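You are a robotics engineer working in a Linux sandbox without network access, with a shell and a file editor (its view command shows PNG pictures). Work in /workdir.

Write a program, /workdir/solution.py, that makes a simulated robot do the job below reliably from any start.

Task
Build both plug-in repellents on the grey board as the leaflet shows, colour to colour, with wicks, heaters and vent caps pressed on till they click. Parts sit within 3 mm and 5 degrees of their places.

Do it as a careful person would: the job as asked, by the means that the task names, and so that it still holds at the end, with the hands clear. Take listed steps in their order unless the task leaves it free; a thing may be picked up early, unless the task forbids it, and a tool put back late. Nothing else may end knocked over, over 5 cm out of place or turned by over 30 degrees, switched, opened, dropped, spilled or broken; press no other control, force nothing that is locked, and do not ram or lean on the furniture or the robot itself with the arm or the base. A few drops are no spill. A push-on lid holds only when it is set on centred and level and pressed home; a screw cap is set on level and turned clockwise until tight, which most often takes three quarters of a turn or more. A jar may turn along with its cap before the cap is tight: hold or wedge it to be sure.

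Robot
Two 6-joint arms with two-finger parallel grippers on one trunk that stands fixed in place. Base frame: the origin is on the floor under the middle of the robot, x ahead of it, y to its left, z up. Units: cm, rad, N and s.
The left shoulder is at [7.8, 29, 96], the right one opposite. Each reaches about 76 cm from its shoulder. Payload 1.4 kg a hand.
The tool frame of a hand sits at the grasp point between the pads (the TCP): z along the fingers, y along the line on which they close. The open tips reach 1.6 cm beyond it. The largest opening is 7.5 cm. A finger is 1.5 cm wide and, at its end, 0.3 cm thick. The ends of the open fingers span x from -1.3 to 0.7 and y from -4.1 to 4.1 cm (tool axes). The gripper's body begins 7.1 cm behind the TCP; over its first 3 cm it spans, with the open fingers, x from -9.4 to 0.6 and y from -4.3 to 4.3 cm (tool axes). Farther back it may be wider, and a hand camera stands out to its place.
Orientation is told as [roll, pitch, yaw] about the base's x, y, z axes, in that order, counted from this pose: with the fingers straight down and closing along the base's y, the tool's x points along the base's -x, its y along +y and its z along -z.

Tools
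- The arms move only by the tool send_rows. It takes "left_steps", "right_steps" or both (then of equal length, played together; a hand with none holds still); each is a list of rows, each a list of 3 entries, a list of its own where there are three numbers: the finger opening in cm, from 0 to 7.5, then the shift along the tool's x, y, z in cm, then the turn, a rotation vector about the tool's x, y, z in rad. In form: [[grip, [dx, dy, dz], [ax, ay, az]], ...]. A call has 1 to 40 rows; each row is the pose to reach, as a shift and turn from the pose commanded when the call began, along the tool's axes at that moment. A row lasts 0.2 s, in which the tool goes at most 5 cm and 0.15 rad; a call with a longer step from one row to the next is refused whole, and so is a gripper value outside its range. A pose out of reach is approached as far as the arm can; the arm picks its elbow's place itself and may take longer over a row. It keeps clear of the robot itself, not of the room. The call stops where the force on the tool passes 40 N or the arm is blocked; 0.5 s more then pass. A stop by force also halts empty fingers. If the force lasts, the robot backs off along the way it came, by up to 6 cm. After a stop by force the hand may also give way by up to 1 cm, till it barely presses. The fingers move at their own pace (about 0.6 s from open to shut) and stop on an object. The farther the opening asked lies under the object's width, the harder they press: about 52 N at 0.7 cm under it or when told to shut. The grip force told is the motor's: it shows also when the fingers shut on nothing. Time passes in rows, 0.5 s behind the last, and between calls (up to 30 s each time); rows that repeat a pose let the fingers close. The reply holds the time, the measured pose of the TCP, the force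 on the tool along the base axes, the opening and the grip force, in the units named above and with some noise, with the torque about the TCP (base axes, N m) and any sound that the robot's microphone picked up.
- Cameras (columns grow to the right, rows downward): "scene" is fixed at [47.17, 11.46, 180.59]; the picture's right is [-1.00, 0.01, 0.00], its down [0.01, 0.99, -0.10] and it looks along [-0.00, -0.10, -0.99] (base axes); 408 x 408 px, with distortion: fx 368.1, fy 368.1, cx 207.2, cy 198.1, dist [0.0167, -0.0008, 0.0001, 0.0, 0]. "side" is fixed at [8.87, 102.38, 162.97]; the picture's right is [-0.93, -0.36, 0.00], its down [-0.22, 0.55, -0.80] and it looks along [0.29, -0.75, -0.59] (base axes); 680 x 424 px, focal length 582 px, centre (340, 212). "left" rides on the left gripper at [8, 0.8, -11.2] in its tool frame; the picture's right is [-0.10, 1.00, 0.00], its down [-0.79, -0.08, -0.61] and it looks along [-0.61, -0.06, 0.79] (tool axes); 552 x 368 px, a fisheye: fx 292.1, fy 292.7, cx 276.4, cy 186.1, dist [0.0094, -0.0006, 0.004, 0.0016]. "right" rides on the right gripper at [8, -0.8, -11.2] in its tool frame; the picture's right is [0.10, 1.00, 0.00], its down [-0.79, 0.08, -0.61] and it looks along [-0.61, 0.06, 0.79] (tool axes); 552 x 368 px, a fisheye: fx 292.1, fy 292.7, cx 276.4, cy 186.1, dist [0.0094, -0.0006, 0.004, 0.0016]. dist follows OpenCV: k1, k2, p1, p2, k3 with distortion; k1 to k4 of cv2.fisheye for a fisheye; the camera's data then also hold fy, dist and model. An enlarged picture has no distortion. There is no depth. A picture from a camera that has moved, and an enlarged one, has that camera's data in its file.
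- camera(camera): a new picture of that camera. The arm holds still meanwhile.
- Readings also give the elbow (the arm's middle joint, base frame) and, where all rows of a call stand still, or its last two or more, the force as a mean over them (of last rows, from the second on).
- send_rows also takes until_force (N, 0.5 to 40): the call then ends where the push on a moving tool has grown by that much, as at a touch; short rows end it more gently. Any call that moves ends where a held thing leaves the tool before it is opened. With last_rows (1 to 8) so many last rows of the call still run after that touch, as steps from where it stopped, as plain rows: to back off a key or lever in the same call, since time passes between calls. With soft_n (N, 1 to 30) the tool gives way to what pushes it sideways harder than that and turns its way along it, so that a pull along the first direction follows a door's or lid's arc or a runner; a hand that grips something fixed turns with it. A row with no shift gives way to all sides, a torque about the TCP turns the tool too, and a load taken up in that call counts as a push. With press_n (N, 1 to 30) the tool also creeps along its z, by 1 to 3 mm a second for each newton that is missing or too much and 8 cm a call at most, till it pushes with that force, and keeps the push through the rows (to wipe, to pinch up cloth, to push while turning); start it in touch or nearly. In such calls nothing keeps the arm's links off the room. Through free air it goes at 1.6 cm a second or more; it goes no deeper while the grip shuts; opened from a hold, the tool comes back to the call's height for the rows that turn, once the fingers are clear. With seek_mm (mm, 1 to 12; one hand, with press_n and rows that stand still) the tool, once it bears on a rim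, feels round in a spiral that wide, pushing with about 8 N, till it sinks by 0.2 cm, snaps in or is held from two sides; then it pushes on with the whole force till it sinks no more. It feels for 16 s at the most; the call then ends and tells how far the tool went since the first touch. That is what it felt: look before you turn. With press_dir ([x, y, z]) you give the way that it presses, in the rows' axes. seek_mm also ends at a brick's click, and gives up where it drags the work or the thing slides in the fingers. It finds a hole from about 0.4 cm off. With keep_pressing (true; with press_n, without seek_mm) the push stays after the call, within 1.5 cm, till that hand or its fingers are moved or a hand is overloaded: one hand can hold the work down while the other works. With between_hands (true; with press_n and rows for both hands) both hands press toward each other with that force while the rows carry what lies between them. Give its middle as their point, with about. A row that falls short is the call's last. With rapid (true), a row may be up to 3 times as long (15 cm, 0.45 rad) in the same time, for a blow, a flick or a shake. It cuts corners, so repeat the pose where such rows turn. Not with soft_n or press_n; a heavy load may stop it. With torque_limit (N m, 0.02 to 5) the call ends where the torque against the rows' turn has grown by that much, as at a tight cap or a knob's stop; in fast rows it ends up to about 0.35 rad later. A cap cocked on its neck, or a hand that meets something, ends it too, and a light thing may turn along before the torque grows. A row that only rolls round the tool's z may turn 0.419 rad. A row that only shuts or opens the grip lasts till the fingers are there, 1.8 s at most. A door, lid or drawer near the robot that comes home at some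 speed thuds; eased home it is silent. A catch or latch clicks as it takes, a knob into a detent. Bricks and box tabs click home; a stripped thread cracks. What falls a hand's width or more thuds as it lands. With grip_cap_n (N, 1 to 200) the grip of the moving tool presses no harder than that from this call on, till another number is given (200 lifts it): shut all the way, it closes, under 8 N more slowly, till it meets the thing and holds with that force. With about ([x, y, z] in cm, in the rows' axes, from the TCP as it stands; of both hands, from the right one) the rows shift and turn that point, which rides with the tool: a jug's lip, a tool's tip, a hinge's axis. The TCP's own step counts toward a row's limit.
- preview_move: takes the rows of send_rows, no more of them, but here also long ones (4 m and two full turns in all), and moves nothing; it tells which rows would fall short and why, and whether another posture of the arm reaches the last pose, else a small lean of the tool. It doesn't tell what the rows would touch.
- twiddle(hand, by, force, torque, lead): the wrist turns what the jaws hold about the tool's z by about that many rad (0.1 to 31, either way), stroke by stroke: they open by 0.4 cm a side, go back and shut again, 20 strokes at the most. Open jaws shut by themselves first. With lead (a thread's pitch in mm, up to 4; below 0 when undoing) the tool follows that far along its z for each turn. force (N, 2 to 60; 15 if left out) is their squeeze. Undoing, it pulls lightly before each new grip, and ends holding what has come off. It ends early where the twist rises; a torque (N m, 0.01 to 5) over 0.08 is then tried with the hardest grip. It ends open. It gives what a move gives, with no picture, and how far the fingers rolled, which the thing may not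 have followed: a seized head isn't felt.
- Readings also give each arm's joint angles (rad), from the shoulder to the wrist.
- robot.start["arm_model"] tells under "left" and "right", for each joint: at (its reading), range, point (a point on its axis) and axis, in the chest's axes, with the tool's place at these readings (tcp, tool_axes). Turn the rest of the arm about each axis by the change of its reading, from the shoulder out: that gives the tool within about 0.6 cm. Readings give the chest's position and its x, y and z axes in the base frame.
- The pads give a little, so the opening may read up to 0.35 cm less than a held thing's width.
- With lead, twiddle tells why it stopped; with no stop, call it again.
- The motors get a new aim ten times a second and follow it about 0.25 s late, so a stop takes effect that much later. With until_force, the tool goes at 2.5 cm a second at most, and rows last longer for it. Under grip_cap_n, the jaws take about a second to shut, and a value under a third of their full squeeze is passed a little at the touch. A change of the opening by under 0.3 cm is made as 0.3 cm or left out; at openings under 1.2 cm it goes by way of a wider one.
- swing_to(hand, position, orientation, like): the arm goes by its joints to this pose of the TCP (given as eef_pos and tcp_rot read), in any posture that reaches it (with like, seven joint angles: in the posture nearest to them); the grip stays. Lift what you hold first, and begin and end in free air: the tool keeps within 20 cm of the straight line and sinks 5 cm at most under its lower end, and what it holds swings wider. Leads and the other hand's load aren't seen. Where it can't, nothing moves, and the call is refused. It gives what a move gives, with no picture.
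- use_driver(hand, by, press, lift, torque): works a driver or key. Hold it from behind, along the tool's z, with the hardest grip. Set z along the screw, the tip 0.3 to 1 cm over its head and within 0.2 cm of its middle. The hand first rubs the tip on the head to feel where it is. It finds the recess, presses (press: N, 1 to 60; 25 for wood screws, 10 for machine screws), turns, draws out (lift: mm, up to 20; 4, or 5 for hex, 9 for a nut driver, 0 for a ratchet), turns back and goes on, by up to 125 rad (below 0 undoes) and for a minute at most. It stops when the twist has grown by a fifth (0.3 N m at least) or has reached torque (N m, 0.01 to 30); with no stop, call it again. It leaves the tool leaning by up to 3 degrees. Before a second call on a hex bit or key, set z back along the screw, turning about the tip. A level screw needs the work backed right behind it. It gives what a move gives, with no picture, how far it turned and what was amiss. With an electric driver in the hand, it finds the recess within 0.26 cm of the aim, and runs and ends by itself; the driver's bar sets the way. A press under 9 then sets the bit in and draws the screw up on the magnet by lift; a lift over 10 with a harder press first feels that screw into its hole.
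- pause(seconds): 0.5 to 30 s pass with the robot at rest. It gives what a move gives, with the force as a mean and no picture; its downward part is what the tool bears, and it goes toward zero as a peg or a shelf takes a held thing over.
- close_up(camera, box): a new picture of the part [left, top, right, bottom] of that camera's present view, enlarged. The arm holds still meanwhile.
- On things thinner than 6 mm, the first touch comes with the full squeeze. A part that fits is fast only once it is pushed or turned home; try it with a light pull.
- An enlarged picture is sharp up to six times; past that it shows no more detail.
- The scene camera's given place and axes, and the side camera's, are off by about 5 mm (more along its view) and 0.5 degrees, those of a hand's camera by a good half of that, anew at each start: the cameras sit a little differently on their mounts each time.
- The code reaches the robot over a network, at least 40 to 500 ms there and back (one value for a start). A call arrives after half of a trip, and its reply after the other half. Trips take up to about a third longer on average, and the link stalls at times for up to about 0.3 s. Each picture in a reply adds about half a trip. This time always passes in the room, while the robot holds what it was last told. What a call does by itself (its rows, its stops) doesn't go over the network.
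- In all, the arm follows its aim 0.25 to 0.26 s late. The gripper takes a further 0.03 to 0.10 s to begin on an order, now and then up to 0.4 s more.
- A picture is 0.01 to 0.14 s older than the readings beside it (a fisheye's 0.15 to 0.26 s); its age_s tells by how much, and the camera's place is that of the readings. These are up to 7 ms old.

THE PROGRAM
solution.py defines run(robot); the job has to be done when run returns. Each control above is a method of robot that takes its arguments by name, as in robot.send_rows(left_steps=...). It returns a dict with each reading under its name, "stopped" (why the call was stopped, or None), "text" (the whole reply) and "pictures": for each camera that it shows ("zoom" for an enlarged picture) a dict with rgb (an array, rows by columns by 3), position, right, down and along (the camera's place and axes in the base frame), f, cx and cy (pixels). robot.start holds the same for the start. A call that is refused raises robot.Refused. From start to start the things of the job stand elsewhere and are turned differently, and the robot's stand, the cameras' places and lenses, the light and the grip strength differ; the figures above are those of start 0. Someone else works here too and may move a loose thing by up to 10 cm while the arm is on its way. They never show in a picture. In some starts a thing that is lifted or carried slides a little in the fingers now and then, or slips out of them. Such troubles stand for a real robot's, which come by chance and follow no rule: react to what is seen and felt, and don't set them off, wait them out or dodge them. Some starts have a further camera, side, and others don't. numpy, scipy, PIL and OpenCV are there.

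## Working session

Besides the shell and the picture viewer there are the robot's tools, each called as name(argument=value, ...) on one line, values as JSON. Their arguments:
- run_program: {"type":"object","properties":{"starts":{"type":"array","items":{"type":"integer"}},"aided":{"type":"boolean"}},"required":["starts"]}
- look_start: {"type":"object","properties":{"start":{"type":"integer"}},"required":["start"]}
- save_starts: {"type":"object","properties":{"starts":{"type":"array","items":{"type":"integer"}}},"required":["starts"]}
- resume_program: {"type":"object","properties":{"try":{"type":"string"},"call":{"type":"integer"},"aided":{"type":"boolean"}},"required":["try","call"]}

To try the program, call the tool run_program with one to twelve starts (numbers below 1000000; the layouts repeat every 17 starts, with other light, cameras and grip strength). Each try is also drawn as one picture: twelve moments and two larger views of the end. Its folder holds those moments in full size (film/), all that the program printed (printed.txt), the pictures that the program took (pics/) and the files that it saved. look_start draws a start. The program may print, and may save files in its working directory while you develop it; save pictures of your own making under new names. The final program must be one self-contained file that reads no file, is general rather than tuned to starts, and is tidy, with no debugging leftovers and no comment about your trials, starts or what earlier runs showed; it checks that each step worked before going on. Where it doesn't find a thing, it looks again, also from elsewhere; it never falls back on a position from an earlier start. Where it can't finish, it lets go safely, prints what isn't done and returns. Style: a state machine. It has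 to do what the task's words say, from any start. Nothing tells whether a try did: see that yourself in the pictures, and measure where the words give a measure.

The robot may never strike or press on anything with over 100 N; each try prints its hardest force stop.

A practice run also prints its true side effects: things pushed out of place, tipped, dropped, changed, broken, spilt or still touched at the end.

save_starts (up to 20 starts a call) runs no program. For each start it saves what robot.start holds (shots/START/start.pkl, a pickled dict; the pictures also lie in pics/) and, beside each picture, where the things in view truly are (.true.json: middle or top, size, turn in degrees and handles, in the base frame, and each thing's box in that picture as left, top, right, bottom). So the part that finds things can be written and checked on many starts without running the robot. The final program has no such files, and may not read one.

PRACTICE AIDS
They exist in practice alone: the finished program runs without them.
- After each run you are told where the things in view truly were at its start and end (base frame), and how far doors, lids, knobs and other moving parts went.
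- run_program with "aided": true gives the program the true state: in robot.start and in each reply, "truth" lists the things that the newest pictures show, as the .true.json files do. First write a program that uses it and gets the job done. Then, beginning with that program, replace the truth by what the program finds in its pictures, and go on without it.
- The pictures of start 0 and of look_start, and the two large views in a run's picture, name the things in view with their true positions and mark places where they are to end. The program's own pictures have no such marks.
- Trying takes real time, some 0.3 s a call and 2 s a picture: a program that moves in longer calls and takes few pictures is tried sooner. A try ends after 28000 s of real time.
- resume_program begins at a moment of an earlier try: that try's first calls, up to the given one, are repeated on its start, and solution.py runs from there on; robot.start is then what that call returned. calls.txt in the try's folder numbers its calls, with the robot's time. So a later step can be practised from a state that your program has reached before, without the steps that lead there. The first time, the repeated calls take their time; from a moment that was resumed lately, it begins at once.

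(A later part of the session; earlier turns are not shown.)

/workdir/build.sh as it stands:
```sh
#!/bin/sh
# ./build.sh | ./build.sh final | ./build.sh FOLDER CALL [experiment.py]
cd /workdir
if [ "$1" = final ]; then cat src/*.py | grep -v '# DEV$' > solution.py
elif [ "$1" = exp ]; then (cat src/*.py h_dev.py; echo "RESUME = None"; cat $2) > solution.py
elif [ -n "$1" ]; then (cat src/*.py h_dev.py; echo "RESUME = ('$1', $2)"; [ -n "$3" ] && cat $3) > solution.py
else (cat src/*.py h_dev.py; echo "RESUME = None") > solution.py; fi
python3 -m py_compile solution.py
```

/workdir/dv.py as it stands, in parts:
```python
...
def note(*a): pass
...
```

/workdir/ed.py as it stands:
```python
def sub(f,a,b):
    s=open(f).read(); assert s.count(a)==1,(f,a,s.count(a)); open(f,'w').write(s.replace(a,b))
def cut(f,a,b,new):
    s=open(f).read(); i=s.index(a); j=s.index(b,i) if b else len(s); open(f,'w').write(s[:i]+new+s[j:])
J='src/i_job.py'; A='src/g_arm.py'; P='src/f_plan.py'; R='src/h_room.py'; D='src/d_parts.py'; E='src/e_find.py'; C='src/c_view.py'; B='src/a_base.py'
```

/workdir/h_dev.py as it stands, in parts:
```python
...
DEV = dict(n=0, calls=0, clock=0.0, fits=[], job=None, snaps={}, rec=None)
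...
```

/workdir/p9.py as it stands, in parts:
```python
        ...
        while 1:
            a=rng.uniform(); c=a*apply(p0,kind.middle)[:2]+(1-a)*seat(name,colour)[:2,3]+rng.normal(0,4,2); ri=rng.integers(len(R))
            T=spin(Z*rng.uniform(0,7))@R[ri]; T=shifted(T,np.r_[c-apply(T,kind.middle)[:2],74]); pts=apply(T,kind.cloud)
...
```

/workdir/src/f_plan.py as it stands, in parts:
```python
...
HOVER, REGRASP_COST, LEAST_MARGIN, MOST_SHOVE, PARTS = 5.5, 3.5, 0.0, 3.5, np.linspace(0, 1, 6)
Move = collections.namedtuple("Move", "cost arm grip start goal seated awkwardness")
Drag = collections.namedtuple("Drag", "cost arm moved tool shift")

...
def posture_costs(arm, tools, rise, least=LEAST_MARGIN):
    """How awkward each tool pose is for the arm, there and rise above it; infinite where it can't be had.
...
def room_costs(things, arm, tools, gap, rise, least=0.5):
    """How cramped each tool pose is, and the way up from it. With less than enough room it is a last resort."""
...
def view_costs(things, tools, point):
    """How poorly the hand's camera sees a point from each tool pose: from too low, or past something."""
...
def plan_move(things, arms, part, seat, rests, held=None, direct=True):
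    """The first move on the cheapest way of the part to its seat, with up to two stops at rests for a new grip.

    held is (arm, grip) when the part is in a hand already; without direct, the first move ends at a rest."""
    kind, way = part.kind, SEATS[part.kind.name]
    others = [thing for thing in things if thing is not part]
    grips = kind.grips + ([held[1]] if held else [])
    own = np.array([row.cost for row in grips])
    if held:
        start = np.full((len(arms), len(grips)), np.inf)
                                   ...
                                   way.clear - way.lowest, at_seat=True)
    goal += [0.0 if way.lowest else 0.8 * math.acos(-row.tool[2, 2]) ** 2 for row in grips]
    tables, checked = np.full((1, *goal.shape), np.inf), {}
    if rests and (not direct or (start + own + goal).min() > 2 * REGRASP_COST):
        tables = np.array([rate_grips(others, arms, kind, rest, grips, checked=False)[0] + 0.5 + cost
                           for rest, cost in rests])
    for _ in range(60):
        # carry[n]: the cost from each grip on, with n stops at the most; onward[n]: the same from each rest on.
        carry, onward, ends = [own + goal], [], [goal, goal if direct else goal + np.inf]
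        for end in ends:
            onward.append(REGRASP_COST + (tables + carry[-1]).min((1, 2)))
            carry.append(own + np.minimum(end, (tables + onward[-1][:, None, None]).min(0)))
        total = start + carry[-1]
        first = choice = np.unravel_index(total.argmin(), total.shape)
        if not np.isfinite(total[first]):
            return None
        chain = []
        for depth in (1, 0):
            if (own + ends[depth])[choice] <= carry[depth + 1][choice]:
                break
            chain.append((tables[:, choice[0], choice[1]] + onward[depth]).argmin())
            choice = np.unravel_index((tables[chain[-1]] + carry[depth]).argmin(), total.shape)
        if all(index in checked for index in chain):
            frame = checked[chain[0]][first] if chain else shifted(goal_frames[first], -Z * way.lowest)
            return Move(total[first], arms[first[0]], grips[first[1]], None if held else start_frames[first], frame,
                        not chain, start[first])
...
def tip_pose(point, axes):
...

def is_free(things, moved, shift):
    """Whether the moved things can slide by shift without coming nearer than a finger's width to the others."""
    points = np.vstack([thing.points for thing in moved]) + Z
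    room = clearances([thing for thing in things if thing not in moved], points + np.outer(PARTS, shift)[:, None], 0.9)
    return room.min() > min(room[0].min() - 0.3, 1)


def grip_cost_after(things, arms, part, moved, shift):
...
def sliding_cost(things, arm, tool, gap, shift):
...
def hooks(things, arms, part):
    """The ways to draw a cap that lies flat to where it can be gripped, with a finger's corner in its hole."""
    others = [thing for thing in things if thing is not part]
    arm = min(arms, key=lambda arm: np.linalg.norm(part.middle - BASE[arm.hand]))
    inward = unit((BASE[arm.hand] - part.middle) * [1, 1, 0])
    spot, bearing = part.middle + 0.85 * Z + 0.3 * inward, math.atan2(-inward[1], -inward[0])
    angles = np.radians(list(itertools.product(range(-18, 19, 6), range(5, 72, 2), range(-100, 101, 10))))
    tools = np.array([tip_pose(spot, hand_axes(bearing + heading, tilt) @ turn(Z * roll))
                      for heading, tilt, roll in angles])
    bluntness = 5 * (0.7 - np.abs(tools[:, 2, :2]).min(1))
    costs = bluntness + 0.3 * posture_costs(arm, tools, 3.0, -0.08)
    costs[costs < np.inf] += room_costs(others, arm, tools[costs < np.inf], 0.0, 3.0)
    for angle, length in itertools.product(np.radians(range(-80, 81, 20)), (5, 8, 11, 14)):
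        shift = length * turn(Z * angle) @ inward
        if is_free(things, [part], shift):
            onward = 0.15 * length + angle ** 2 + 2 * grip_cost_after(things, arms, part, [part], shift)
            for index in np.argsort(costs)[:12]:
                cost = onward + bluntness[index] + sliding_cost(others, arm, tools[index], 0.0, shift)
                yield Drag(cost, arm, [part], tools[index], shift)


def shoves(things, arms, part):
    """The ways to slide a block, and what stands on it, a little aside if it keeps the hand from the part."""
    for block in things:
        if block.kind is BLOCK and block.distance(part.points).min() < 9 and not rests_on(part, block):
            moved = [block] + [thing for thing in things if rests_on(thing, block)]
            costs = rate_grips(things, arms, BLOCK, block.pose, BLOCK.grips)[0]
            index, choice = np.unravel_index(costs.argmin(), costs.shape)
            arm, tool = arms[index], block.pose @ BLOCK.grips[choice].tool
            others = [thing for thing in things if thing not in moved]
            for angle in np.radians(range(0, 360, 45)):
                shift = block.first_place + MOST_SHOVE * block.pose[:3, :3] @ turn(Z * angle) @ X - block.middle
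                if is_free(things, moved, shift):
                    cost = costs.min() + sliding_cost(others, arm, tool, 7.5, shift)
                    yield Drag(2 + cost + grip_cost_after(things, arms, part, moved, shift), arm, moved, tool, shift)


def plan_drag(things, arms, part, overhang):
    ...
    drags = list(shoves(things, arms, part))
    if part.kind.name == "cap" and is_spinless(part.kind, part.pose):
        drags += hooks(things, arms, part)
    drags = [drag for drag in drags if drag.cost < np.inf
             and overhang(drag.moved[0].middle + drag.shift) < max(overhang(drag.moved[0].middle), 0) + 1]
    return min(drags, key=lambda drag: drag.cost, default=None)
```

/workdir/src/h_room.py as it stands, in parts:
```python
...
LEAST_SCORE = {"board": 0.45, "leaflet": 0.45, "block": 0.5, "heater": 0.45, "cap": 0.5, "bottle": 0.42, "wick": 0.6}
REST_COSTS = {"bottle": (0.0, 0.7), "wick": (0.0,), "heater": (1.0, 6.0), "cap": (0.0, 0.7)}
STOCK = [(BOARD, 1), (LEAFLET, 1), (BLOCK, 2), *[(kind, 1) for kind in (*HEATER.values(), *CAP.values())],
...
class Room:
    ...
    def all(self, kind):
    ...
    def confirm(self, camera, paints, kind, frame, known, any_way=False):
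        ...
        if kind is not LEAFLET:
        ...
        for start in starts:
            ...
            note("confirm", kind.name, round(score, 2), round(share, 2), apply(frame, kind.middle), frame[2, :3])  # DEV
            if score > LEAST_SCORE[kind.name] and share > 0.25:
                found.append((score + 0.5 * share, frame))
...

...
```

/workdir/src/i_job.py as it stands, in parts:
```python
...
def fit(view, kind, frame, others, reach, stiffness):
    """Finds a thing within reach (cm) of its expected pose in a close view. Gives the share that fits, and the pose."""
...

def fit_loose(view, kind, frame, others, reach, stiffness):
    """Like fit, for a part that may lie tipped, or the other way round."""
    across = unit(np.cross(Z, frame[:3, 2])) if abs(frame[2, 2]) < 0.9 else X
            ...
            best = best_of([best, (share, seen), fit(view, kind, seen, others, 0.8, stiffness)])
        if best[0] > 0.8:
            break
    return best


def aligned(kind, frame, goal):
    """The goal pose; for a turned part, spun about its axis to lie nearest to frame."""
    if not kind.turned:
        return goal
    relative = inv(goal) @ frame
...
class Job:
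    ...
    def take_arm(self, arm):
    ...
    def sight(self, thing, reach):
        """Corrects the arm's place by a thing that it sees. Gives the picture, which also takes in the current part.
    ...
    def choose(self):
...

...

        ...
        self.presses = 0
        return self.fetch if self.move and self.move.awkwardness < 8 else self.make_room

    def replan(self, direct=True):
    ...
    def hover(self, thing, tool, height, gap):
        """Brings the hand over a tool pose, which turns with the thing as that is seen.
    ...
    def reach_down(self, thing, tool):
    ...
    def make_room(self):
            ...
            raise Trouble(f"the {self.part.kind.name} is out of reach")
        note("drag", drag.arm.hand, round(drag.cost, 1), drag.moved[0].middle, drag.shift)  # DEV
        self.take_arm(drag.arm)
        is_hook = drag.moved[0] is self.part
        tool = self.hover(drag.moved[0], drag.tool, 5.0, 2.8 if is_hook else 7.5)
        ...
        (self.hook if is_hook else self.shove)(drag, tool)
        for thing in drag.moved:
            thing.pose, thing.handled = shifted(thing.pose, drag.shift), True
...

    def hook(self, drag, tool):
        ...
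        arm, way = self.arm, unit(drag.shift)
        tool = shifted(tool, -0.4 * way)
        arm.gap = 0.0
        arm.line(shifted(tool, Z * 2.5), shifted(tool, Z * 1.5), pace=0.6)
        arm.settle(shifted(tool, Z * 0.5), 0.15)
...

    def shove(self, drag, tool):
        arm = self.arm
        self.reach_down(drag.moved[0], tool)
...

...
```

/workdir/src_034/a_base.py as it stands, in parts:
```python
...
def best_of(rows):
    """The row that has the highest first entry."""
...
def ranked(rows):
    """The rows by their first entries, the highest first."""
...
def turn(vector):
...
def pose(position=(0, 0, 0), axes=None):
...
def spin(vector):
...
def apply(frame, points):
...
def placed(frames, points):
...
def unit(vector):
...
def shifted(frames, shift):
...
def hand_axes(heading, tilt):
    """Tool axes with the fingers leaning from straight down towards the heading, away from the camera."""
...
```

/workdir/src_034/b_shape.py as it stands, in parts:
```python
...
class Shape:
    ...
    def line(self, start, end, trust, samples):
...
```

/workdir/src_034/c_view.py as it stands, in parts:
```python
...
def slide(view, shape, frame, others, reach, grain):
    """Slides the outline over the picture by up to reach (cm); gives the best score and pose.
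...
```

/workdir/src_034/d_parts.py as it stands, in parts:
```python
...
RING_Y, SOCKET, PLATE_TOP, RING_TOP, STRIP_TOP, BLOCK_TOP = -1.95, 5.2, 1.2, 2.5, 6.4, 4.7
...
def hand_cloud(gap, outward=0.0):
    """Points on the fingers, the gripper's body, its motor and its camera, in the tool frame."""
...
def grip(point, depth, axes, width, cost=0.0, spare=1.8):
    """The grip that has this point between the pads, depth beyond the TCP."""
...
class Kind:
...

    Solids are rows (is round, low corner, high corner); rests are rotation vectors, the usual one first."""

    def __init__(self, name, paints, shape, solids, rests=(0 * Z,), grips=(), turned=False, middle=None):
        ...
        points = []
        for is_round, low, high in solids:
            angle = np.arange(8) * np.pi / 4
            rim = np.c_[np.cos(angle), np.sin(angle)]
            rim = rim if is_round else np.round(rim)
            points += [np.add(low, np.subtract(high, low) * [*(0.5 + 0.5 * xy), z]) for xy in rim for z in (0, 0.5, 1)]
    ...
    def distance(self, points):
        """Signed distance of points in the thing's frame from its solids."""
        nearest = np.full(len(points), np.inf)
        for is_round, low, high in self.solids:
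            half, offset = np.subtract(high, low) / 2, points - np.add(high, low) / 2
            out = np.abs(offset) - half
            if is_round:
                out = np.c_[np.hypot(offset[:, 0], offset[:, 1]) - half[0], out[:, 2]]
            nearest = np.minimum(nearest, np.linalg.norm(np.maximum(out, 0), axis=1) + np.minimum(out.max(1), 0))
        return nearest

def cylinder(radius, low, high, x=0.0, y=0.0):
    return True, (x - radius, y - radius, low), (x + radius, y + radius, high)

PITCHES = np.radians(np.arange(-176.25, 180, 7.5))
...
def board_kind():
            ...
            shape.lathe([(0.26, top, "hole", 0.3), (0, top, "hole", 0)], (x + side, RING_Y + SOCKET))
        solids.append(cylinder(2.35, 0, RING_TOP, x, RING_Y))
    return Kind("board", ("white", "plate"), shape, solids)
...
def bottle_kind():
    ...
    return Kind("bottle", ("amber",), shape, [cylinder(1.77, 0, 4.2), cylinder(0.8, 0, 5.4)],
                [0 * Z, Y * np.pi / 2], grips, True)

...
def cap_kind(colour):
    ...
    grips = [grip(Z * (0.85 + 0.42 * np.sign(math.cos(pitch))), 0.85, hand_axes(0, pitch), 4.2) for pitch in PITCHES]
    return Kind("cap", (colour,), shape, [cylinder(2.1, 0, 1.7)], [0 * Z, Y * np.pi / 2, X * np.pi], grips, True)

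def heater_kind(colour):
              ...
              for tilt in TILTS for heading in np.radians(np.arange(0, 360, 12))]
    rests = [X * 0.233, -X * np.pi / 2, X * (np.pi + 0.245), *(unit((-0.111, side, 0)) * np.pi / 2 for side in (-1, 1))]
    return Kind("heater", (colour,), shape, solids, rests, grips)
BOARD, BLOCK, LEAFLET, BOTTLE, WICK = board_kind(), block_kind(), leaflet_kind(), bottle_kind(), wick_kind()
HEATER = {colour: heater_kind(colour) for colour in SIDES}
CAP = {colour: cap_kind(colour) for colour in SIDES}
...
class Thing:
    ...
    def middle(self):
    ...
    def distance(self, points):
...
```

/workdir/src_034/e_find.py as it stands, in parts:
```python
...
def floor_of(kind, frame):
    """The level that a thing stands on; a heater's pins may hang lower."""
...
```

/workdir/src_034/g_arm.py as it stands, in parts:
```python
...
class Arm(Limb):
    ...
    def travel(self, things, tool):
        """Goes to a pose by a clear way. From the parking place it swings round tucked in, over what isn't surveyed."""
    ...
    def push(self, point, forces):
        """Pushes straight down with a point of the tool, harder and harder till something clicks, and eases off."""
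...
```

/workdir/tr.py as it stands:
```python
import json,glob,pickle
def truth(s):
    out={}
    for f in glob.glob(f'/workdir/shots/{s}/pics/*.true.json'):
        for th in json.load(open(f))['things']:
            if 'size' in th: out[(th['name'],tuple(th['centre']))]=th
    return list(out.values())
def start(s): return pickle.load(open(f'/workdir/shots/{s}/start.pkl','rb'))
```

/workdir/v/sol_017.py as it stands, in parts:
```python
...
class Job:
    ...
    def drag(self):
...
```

```bash
cd /workdir && cat > e47.py <<'E'
from ed import *
# heater: a grip along its axis, for one that lies on its side
sub(D,'''    rests = [X * 0.233,''','''    grips += [grip(Z * 1.9, -0.2, turn(side * X * np.pi / 2) @ hand_axes(0, pitch), 3.8, 1.0)
              for side in (-1, 1) for pitch in PITCHES]
    rests = [X * 0.233,''')
sub(D,'[0 * Z, Y * np.pi / 2], grips, True)','[0 * Z, Y * np.pi / 2, X * np.pi], grips, True)')
# hollow rings
sub(D,'Solids are rows (is round, low corner, high corner);','Solids are rows (bore, low corner, high corner), with None for the bore of a box;')
sub(D,'''        for is_round, low, high in solids:
''','''        for bore, low, high in solids:
''')
sub(D,'rim = rim if is_round else np.round(rim)','rim = np.round(rim) if bore is None else rim')
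sub(D,'''        for is_round, low, high in self.solids:''','''        for bore, low, high in self.solids:''')
sub(D,'''            if is_round:
                out = np.c_[np.hypot(offset[:, 0], offset[:, 1]) - half[0], out[:, 2]]
''','''            if bore is not None:
                radius = np.hypot(offset[:, 0], offset[:, 1])
                out = np.c_[np.maximum(radius - half[0], bore - radius) if bore else radius - half[0], out[:, 2]]
''')
sub(D,'''def cylinder(radius, low, high, x=0.0, y=0.0):
    return True, (x''','''def cuboid(low, high):
    return None, low, high


def cylinder(radius, low, high, x=0.0, y=0.0, bore=0.0):
    return bore, (x''')
import re
s=open(D).read()
s,n=re.subn(r'\(False, (\([^()]*\), \([^()]*\)|low, high)\)',r'cuboid(\1)',s); print(n)
s=s.replace('cylinder(2.35, 0, RING_TOP, x, RING_Y)','cylinder(2.35, 0, RING_TOP, x, RING_Y, 1.9)')
open(D,'w').write(s)
sub(R,'''REST_COSTS = {"bottle": (0.0, 0.7), "wick": (0.0,), "heater": (1.0, 6.0), "cap": (0.0, 0.7)}''','''REST_COSTS = {"bottle": (0, 0.7, 4), "wick": (0,), "heater": (1, 6, 4, 4, 4), "cap": (0, 0.7, 2)}''')
sub(P,'with up to two stops at rests','with up to three stops at rests')
sub(P,'[goal, goal if direct else goal + np.inf]','[goal, goal, goal if direct else goal + np.inf]')
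sub(P,'for depth in (1, 0):','for depth in (2, 1, 0):')
sub(P,'if is_free(things, moved, shift):\n                    cost = costs.min()','if np.linalg.norm(shift) > 1.5 and is_free(things, moved, shift):\n                    cost = costs.min()')
E
python3 e47.py; grep -n "False" src/d_parts.py; ./build.sh; python3 - <<'E'
from dv import *
print([(k.name,len(k.grips)) for k in (BOTTLE,WICK,HEATER['blue'],CAP['blue'])]); print(BOTTLE.rests[2]); print(sum(g.width==3.8 for g in HEATER['blue'].grips))
E
sed -i 's/R=kind.rests+.*/R=kind.rests; ri=rng.integers(len(R)); ri=rng.choice([0,2,3,4]) if name=="heater" else ri/; s/; ri=rng.integers(len(R))$//' p9.py; grep -n "ri=" p9.py
(timeout 540 python3 p9.py heater 4 > o1.txt 2>&1 &  timeout 540 python3 p9.py bottle 6 > o2.txt 2>&1; wait); cat o1.txt | cut -c1-300; echo; cat o2.txt | cut -c1-300
```

```text
8
61:    def __init__(self, name, paints, shape, solids, rests=(0 * Z,), grips=(), turned=False, middle=None):
220:    def __init__(self, kind, frame, doubted=False):
221:        self.kind, self.pose, self.handled, self.doubted = kind, frame, False, doubted
[('bottle', 112), ('wick', 169), ('heater', 866), ('cap', 48)]
[[ 1.   0.   0.   0. ]
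 [ 0.  -1.  -0.   0. ]
 [ 0.   0.  -1.   5.4]
 [ 0.   0.   0.   1. ]]
70
10:        R=kind.rests; ri=rng.integers(len(R)); ri=rng.choice([0,2,3,4]) if name=="heater" else ri
0 o nogrip rest 3 [43.  0.] r48 [(1.1, 'board'), (1.2, 'cap')] grab inf None 0s
2 b nogrip rest 4 [50. -9.] r48 [(0.2, 'board'), (0.8, 'block')] grab inf None 0s
2 b nogrip rest 3 [48. -9.] r47 [(0.1, 'board'), (2.1, 'leaflet')] grab inf None 0s
3 o nogrip rest 4 [56. 18.] r52 [(0.4, 'block'), (0.7, 'board')] grab inf None 0s
4 b nogrip rest 4 [46. -7.] r46 [(0.3, 'board'), (1.7, 'block')] grab inf None 0s
5 o nogrip rest 4 [35. 15.] r32 [(0.4, 'block'), (0.7, 'board')] grab inf None 0s
5 b nogrip rest 2 [61. -5.] r60 [(0.4, 'leaflet'), (3.0, 'board')] grab inf None 0s
6 o nogrip rest 4 [61. 28.] r55 [(0.6, 'board'), (0.9, 'block')] grab inf None 0s
7 o nogrip rest 3 [65. 24.] r60 [(0.8, 'block'), (1.1, 'leaflet')] grab inf None 0s
8 o nogrip rest 2 [66. 18.] r61 [(2.5, 'block'), (9.1, 'leaflet')] grab inf None 0s
12 o nogrip rest 4 [45. 13.] r42 [(1.1, 'board'), (3.7, 'bottle')] grab inf None 0s
15 o nogrip rest 4 [48. 18.] r43 [(0.4, 'board'), (0.9, 'block')] grab inf None 0s
16 b nogrip rest 3 [64.  3.] r64 [(0.1, 'block'), (2.2, 'leaflet')] grab inf None 0s
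[('nogrip', 13), ('nogrip+drag', 10), ('noroute+drag', 1), ('ok', 41), ('rest0 ok', 14), ('rest2 bad', 10), ('rest2 ok', 11), ('rest3 bad', 7), ('rest3 ok', 8), ('rest4 bad', 10), ('rest4 ok', 8), ('tight+drag', 3)]

5 b nogrip rest 1 [ 58. -19.] r53 [(0.2, 'block'), (2.4, 'heater')] grab inf None 0s
10 o noroute rest 2 [48. 23.] r43 [(1.7, 'board'), (12.0, 'block')] grab 0.1 None 27s
[('nogrip', 1), ('nogrip+drag', 2), ('noroute', 1), ('ok', 95), ('rest0 ok', 29), ('rest1 bad', 5), ('rest1 ok', 31), ('rest2 bad', 2), ('rest2 ok', 35), ('tight+drag', 3)]
```

```bash
cd /workdir && cat > e48.py <<'E'
from ed import *
sub(P,'"Drag", "cost arm moved tool shift")','"Drag", "cost how arm moved tool gap shift")')
sub(P,'yield Drag(cost, arm, [part], tools[index], shift)','yield Drag(cost, "hook", arm, [part], tools[index], 0.0, shift)')
sub(P,'''                    cost = costs.min() + sliding_cost(others, arm, tool, 7.5, shift)
                    yield Drag(2 + cost + grip_cost_after(things, arms, part, moved, shift), arm, moved, tool, shift)
''','''                    cost = 2 + costs.min() + sliding_cost(others, arm, tool, 7.5, shift)
                    cost += grip_cost_after(things, arms, part, moved, shift)
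                    yield Drag(cost, "shove", arm, moved, tool, 7.5, shift)


def behind(part, tools, gap, way):
    """The tool poses, drawn back against the way till the fingers can come down clear of the part."""
    backs = np.arange(part.kind.radius + 3, 0, -0.3)
    steps = np.array([[Z * rise - back * way for rise in (0, 1.5, 3)] for back in backs])
    points = placed(tools, hand_cloud(gap)[:72])[:, None, None] + steps[:, :, None]
    touches = part.distance(points.reshape(-1, 3)).reshape(len(tools), len(backs), -1).min(2) < 0.6
    return shifted(tools, -np.outer(backs[np.maximum(touches.argmax(1) - 1, 0)], way))


def pushes(things, arms, part):
    """The ways to push a part to where it can be gripped, with the finger ends set down behind it."""
    others, gap = [thing for thing in things if thing is not part], 0.0 if part.kind is WICK else 1.8
    spot = np.r_[part.middle[:2], max(part.middle[2] - 1.2, floor_of(part.kind, part.pose) + 0.6)]
    tools = np.array([tip_pose(spot, hand_axes(heading, tilt)) for heading in np.radians(range(0, 360, 15))
                      for tilt in np.radians(range(0, 61, 12))])
    tools = tools[np.min([posture_costs(arm, tools, 3.0, -0.3) for arm in arms], axis=0) < np.inf]
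    for angle in np.radians(range(0, 360, 15)) if len(tools) else ():
        way = turn(Z * angle) @ X
        starts = behind(part, tools, gap, way)
        costs = np.array([0.3 * posture_costs(arm, starts, 3.0) + room_costs(things, arm, starts, gap, HOVER)
                          for arm in arms]) + 2 * (starts[:, :3, 1] @ way) ** 2
        index, choice = np.unravel_index(costs.argmin(), costs.shape)
        for length in (4, 7, 11) if costs.min() < np.inf else ():
            arm, tool, shift = arms[index], starts[choice], length * way
            if is_free(things, [part], shift):
                cost = 3 + 0.15 * length + costs.min() + sliding_cost(others, arm, tool, gap, shift)
                cost += grip_cost_after(things, arms, part, [part], shift)
                yield Drag(cost, "push", arm, [part], tool, gap, shift)
''')
sub(P,'''        drags += hooks(things, arms, part)
''','''        drags += hooks(things, arms, part)
    if min((drag.cost for drag in drags), default=np.inf) > 12:
        drags += pushes(things, arms, part)
''')
sub(P,'''def is_free(things, moved, shift):''','''def plan_look(things, arms, part):
    """The arm and tool pose from which a hand's camera has a good view of a part."""
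    tools = np.array([tip_pose(part.middle + Z * height, hand_axes(heading, tilt)) for height in (7, 10)
                      for heading in np.radians(range(0, 360, 15)) for tilt in np.radians(range(0, 61, 12))])
    costs = np.array([posture_costs(arm, tools, 1.0) + room_costs(things, arm, tools, 7.5, 1.0, 1.2)
                      for arm in arms]) + view_costs(things, tools, part.middle) + 0.2 * tools[:, 2, 3]
    index, choice = np.unravel_index(costs.argmin(), costs.shape)
    return (arms[index], tools[choice]) if costs.min() < np.inf else (None, None)


def is_free(things, moved, shift):''')
sub(J,'''        return self.fetch if self.move and self.move.awkwardness < 8 else self.make_room
''','''        if self.move and self.move.awkwardness < 8:
            return self.fetch
        return self.inspect if self.part.doubted else self.make_room

    def inspect(self):
        """Finds out from close by how a part lies that seems hard to grip."""
        arm, tool = plan_look(self.room.things, self.arms, self.part)
        if arm is None:
            return self.make_room
        self.take_arm(arm)
        arm.gap = 7.5
        arm.travel(self.room.things, tool)
        self.sight(self.part, 3.5)
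        return self.choose
''')
cut(J,'''        is_hook = drag.moved[0] is self.part''','''        for thing in drag.moved:''','''        tool = self.hover(drag.moved[0], drag.tool, 5.0, max(drag.gap, 2.8))
        if tool is None:
            return self.choose
        drag.arm.gap = drag.gap
        {"hook": self.hook, "push": self.push, "shove": self.shove}[drag.how](drag, tool)
''')
sub(J,'note("drag", drag.arm.hand,','note("drag", drag.how, drag.arm.hand,')
sub(J,'''        tool = shifted(tool, -0.4 * way)
        arm.gap = 0.0
''','''        tool = shifted(tool, -0.4 * way)
''')
sub(J,'''    def shove(self, drag, tool):
''','''    def push(self, drag, tool):
        """The part may turn or topple as it is pushed."""
        arm, way = self.arm, unit(drag.shift)
        self.reach_down(self.part, tool)
        arm.line(shifted(tool, drag.shift + way), pace=0.4, until_force=15)
        note("pushed", arm.tool[:3, 3] - tool[:3, 3], arm.force, arm.reply["stopped"])  # DEV
        arm.line(shifted(arm.tool, -way), shifted(arm.tool, Z * HOVER - way), pace=0.8)
        self.part.doubted = True

    def shove(self, drag, tool):
        """The block is gripped, and slides on the table."""
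''')
sub(J,'''        if best[0] > 0.8:
            break
    return best
''','''        if best[0] > 0.8:
            return best
    starts = [slide(view, kind.shape, start, others, reach, 0.4) for start in all_ways(kind, frame)]
    for _, start in ranked(starts)[:10]:
        for _ in range(3):
            share, start = fit(view, kind, start, others, 0.8, stiffness)
            best = best_of([best, (share, start)])
    return best
''')
sub(J,'''def fit_loose(''','''def all_ways(kind, frame):
    """Poses about the same middle, turned every way in even steps."""
    count, spins = (100, [0]) if kind.turned else (50, np.radians(range(0, 360, 30)))
    return [pose(apply(frame, kind.middle)) @ spin(Z * 2.4 * index) @ spin(Y * math.acos(1 - (2 * index + 1) / count))
            @ spin(Z * angle) @ pose(-kind.middle) for index in range(count) for angle in spins]


def fit_loose(''')
sub(J,'"""Like fit, for a part that may lie tipped, or the other way round."""','"""Like fit, for a part that may lie tipped, the other way round or, failing that, any way at all."""')
sub(R,'if score > LEAST_SCORE[kind.name] and share > 0.25:','if score > LEAST_SCORE[kind.name] and (share > 0.25 or any_way and score > 0.75):')
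E
python3 e48.py; ./build.sh; cat runs/035_start2018/pics/141_zoom.json | head -c 600; echo; grep -n -E "^ *11[5-9]" runs/035_start2018/calls.txt | cut -c1-150; python3 - <<'E'
from dv import *
c=hand_cloud(1.8); print(c[:72].min(0),c[:72].max(0),c[72:96].min(0))
E
grep -n "def \|json" tr.py | head
```

```text
{"position": [17.44, 22.04, 176.93], "right": [-0.6499, -0.76, 0.0], "down": [-0.7209, 0.6165, -0.3166], "along": [0.2406, -0.2057, -0.9486], "f": 2870.2, "cx": 341.1, "cy": 408.5, "age_s": 0.052}
115:115 226.8 s close_up
116:116 235.7 s send_rows
117:117 235.8 s close_up
118:118 243.7 s send_rows
119:119 249.9 s send_rows
[-3.719 -2.057 -2.   ] [0.55 1.66 1.6 ] [-5.803 -2.467 -4.2  ]
1:import json,glob,pickle
2:def truth(s):
4:    for f in glob.glob(f'/workdir/shots/{s}/pics/*.true.json'):
5:        for th in json.load(open(f))['things']:
8:def start(s): return pickle.load(open(f'/workdir/shots/{s}/start.pkl','rb'))
```

```bash
cd /workdir && ls && wc -l src/*.py && cat build.sh && ls runs | tail -15
```

```text
__pycache__
ba.py
build.sh
c1.py
c2.py
c3.py
dv.py
e1.py
e2.py
e3.py
e40.py
e41.py
e42.py
e43.py
e44.py
e45.py
e46.py
e47.py
e48.py
ed.py
g1.py
h_dev.py
h_survey.py
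k1.py
k10.py
k11.py
k12.py
k13.py
k14.py
k15.py
k16.py
k17.py
k18.py
k2.py
k3.py
k4.py
k5.py
k6.py
k7.py
k8.py
k9.py
lay.py
lint.py
m.png
m1.py
m2.py
m3.py
mont.py
nt.sh
o1.txt
o2.txt
p1.py
p2.py
p3.py
p4.py
p5.py
p6.py
p7.py
p8.py
p9.py
pics
pm.py
q1.py
q2.py
q3.py
q4.py
q5.py
q6.py
q7.py
runs
shots
sn.py
solution.py
src
src_025
src_026
src_033
src_034
st.py
start0
t1.py
t2.py
t3.py
t4.py
t5.py
t6.py
top.py
tr.py
v
w1.py
w2.py
w3.py
x1.py
x2.py
x3.py
x4.py
x5.py
x6.py
x7.py
y1.py
y2.py
   209 src/a_base.py
   110 src/b_shape.py
   193 src/c_view.py
   241 src/d_parts.py
   162 src/e_find.py
   331 src/f_plan.py
   234 src/g_arm.py
   220 src/h_room.py
   561 src/i_job.py
  2261 total
#!/bin/sh
# ./build.sh | ./build.sh final | ./build.sh FOLDER CALL [experiment.py]
cd /workdir
if [ "$1" = final ]; then cat src/*.py | grep -v '# DEV$' > solution.py
elif [ "$1" = exp ]; then (cat src/*.py h_dev.py; echo "RESUME = None"; cat $2) > solution.py
elif [ -n "$1" ]; then (cat src/*.py h_dev.py; echo "RESUME = ('$1', $2)"; [ -n "$3" ] && cat $3) > solution.py
else (cat src/*.py h_dev.py; echo "RESUME = None") > solution.py; fi
python3 -m py_compile solution.py
034_start2009
034_start2010
034_start2011
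035_start2012
035_start2013
035_start2014
035_start2015
035_start2016
035_start2017
035_start2018
035_start2019
035_start2020
035_start2021
035_start2022
035_start2023
```

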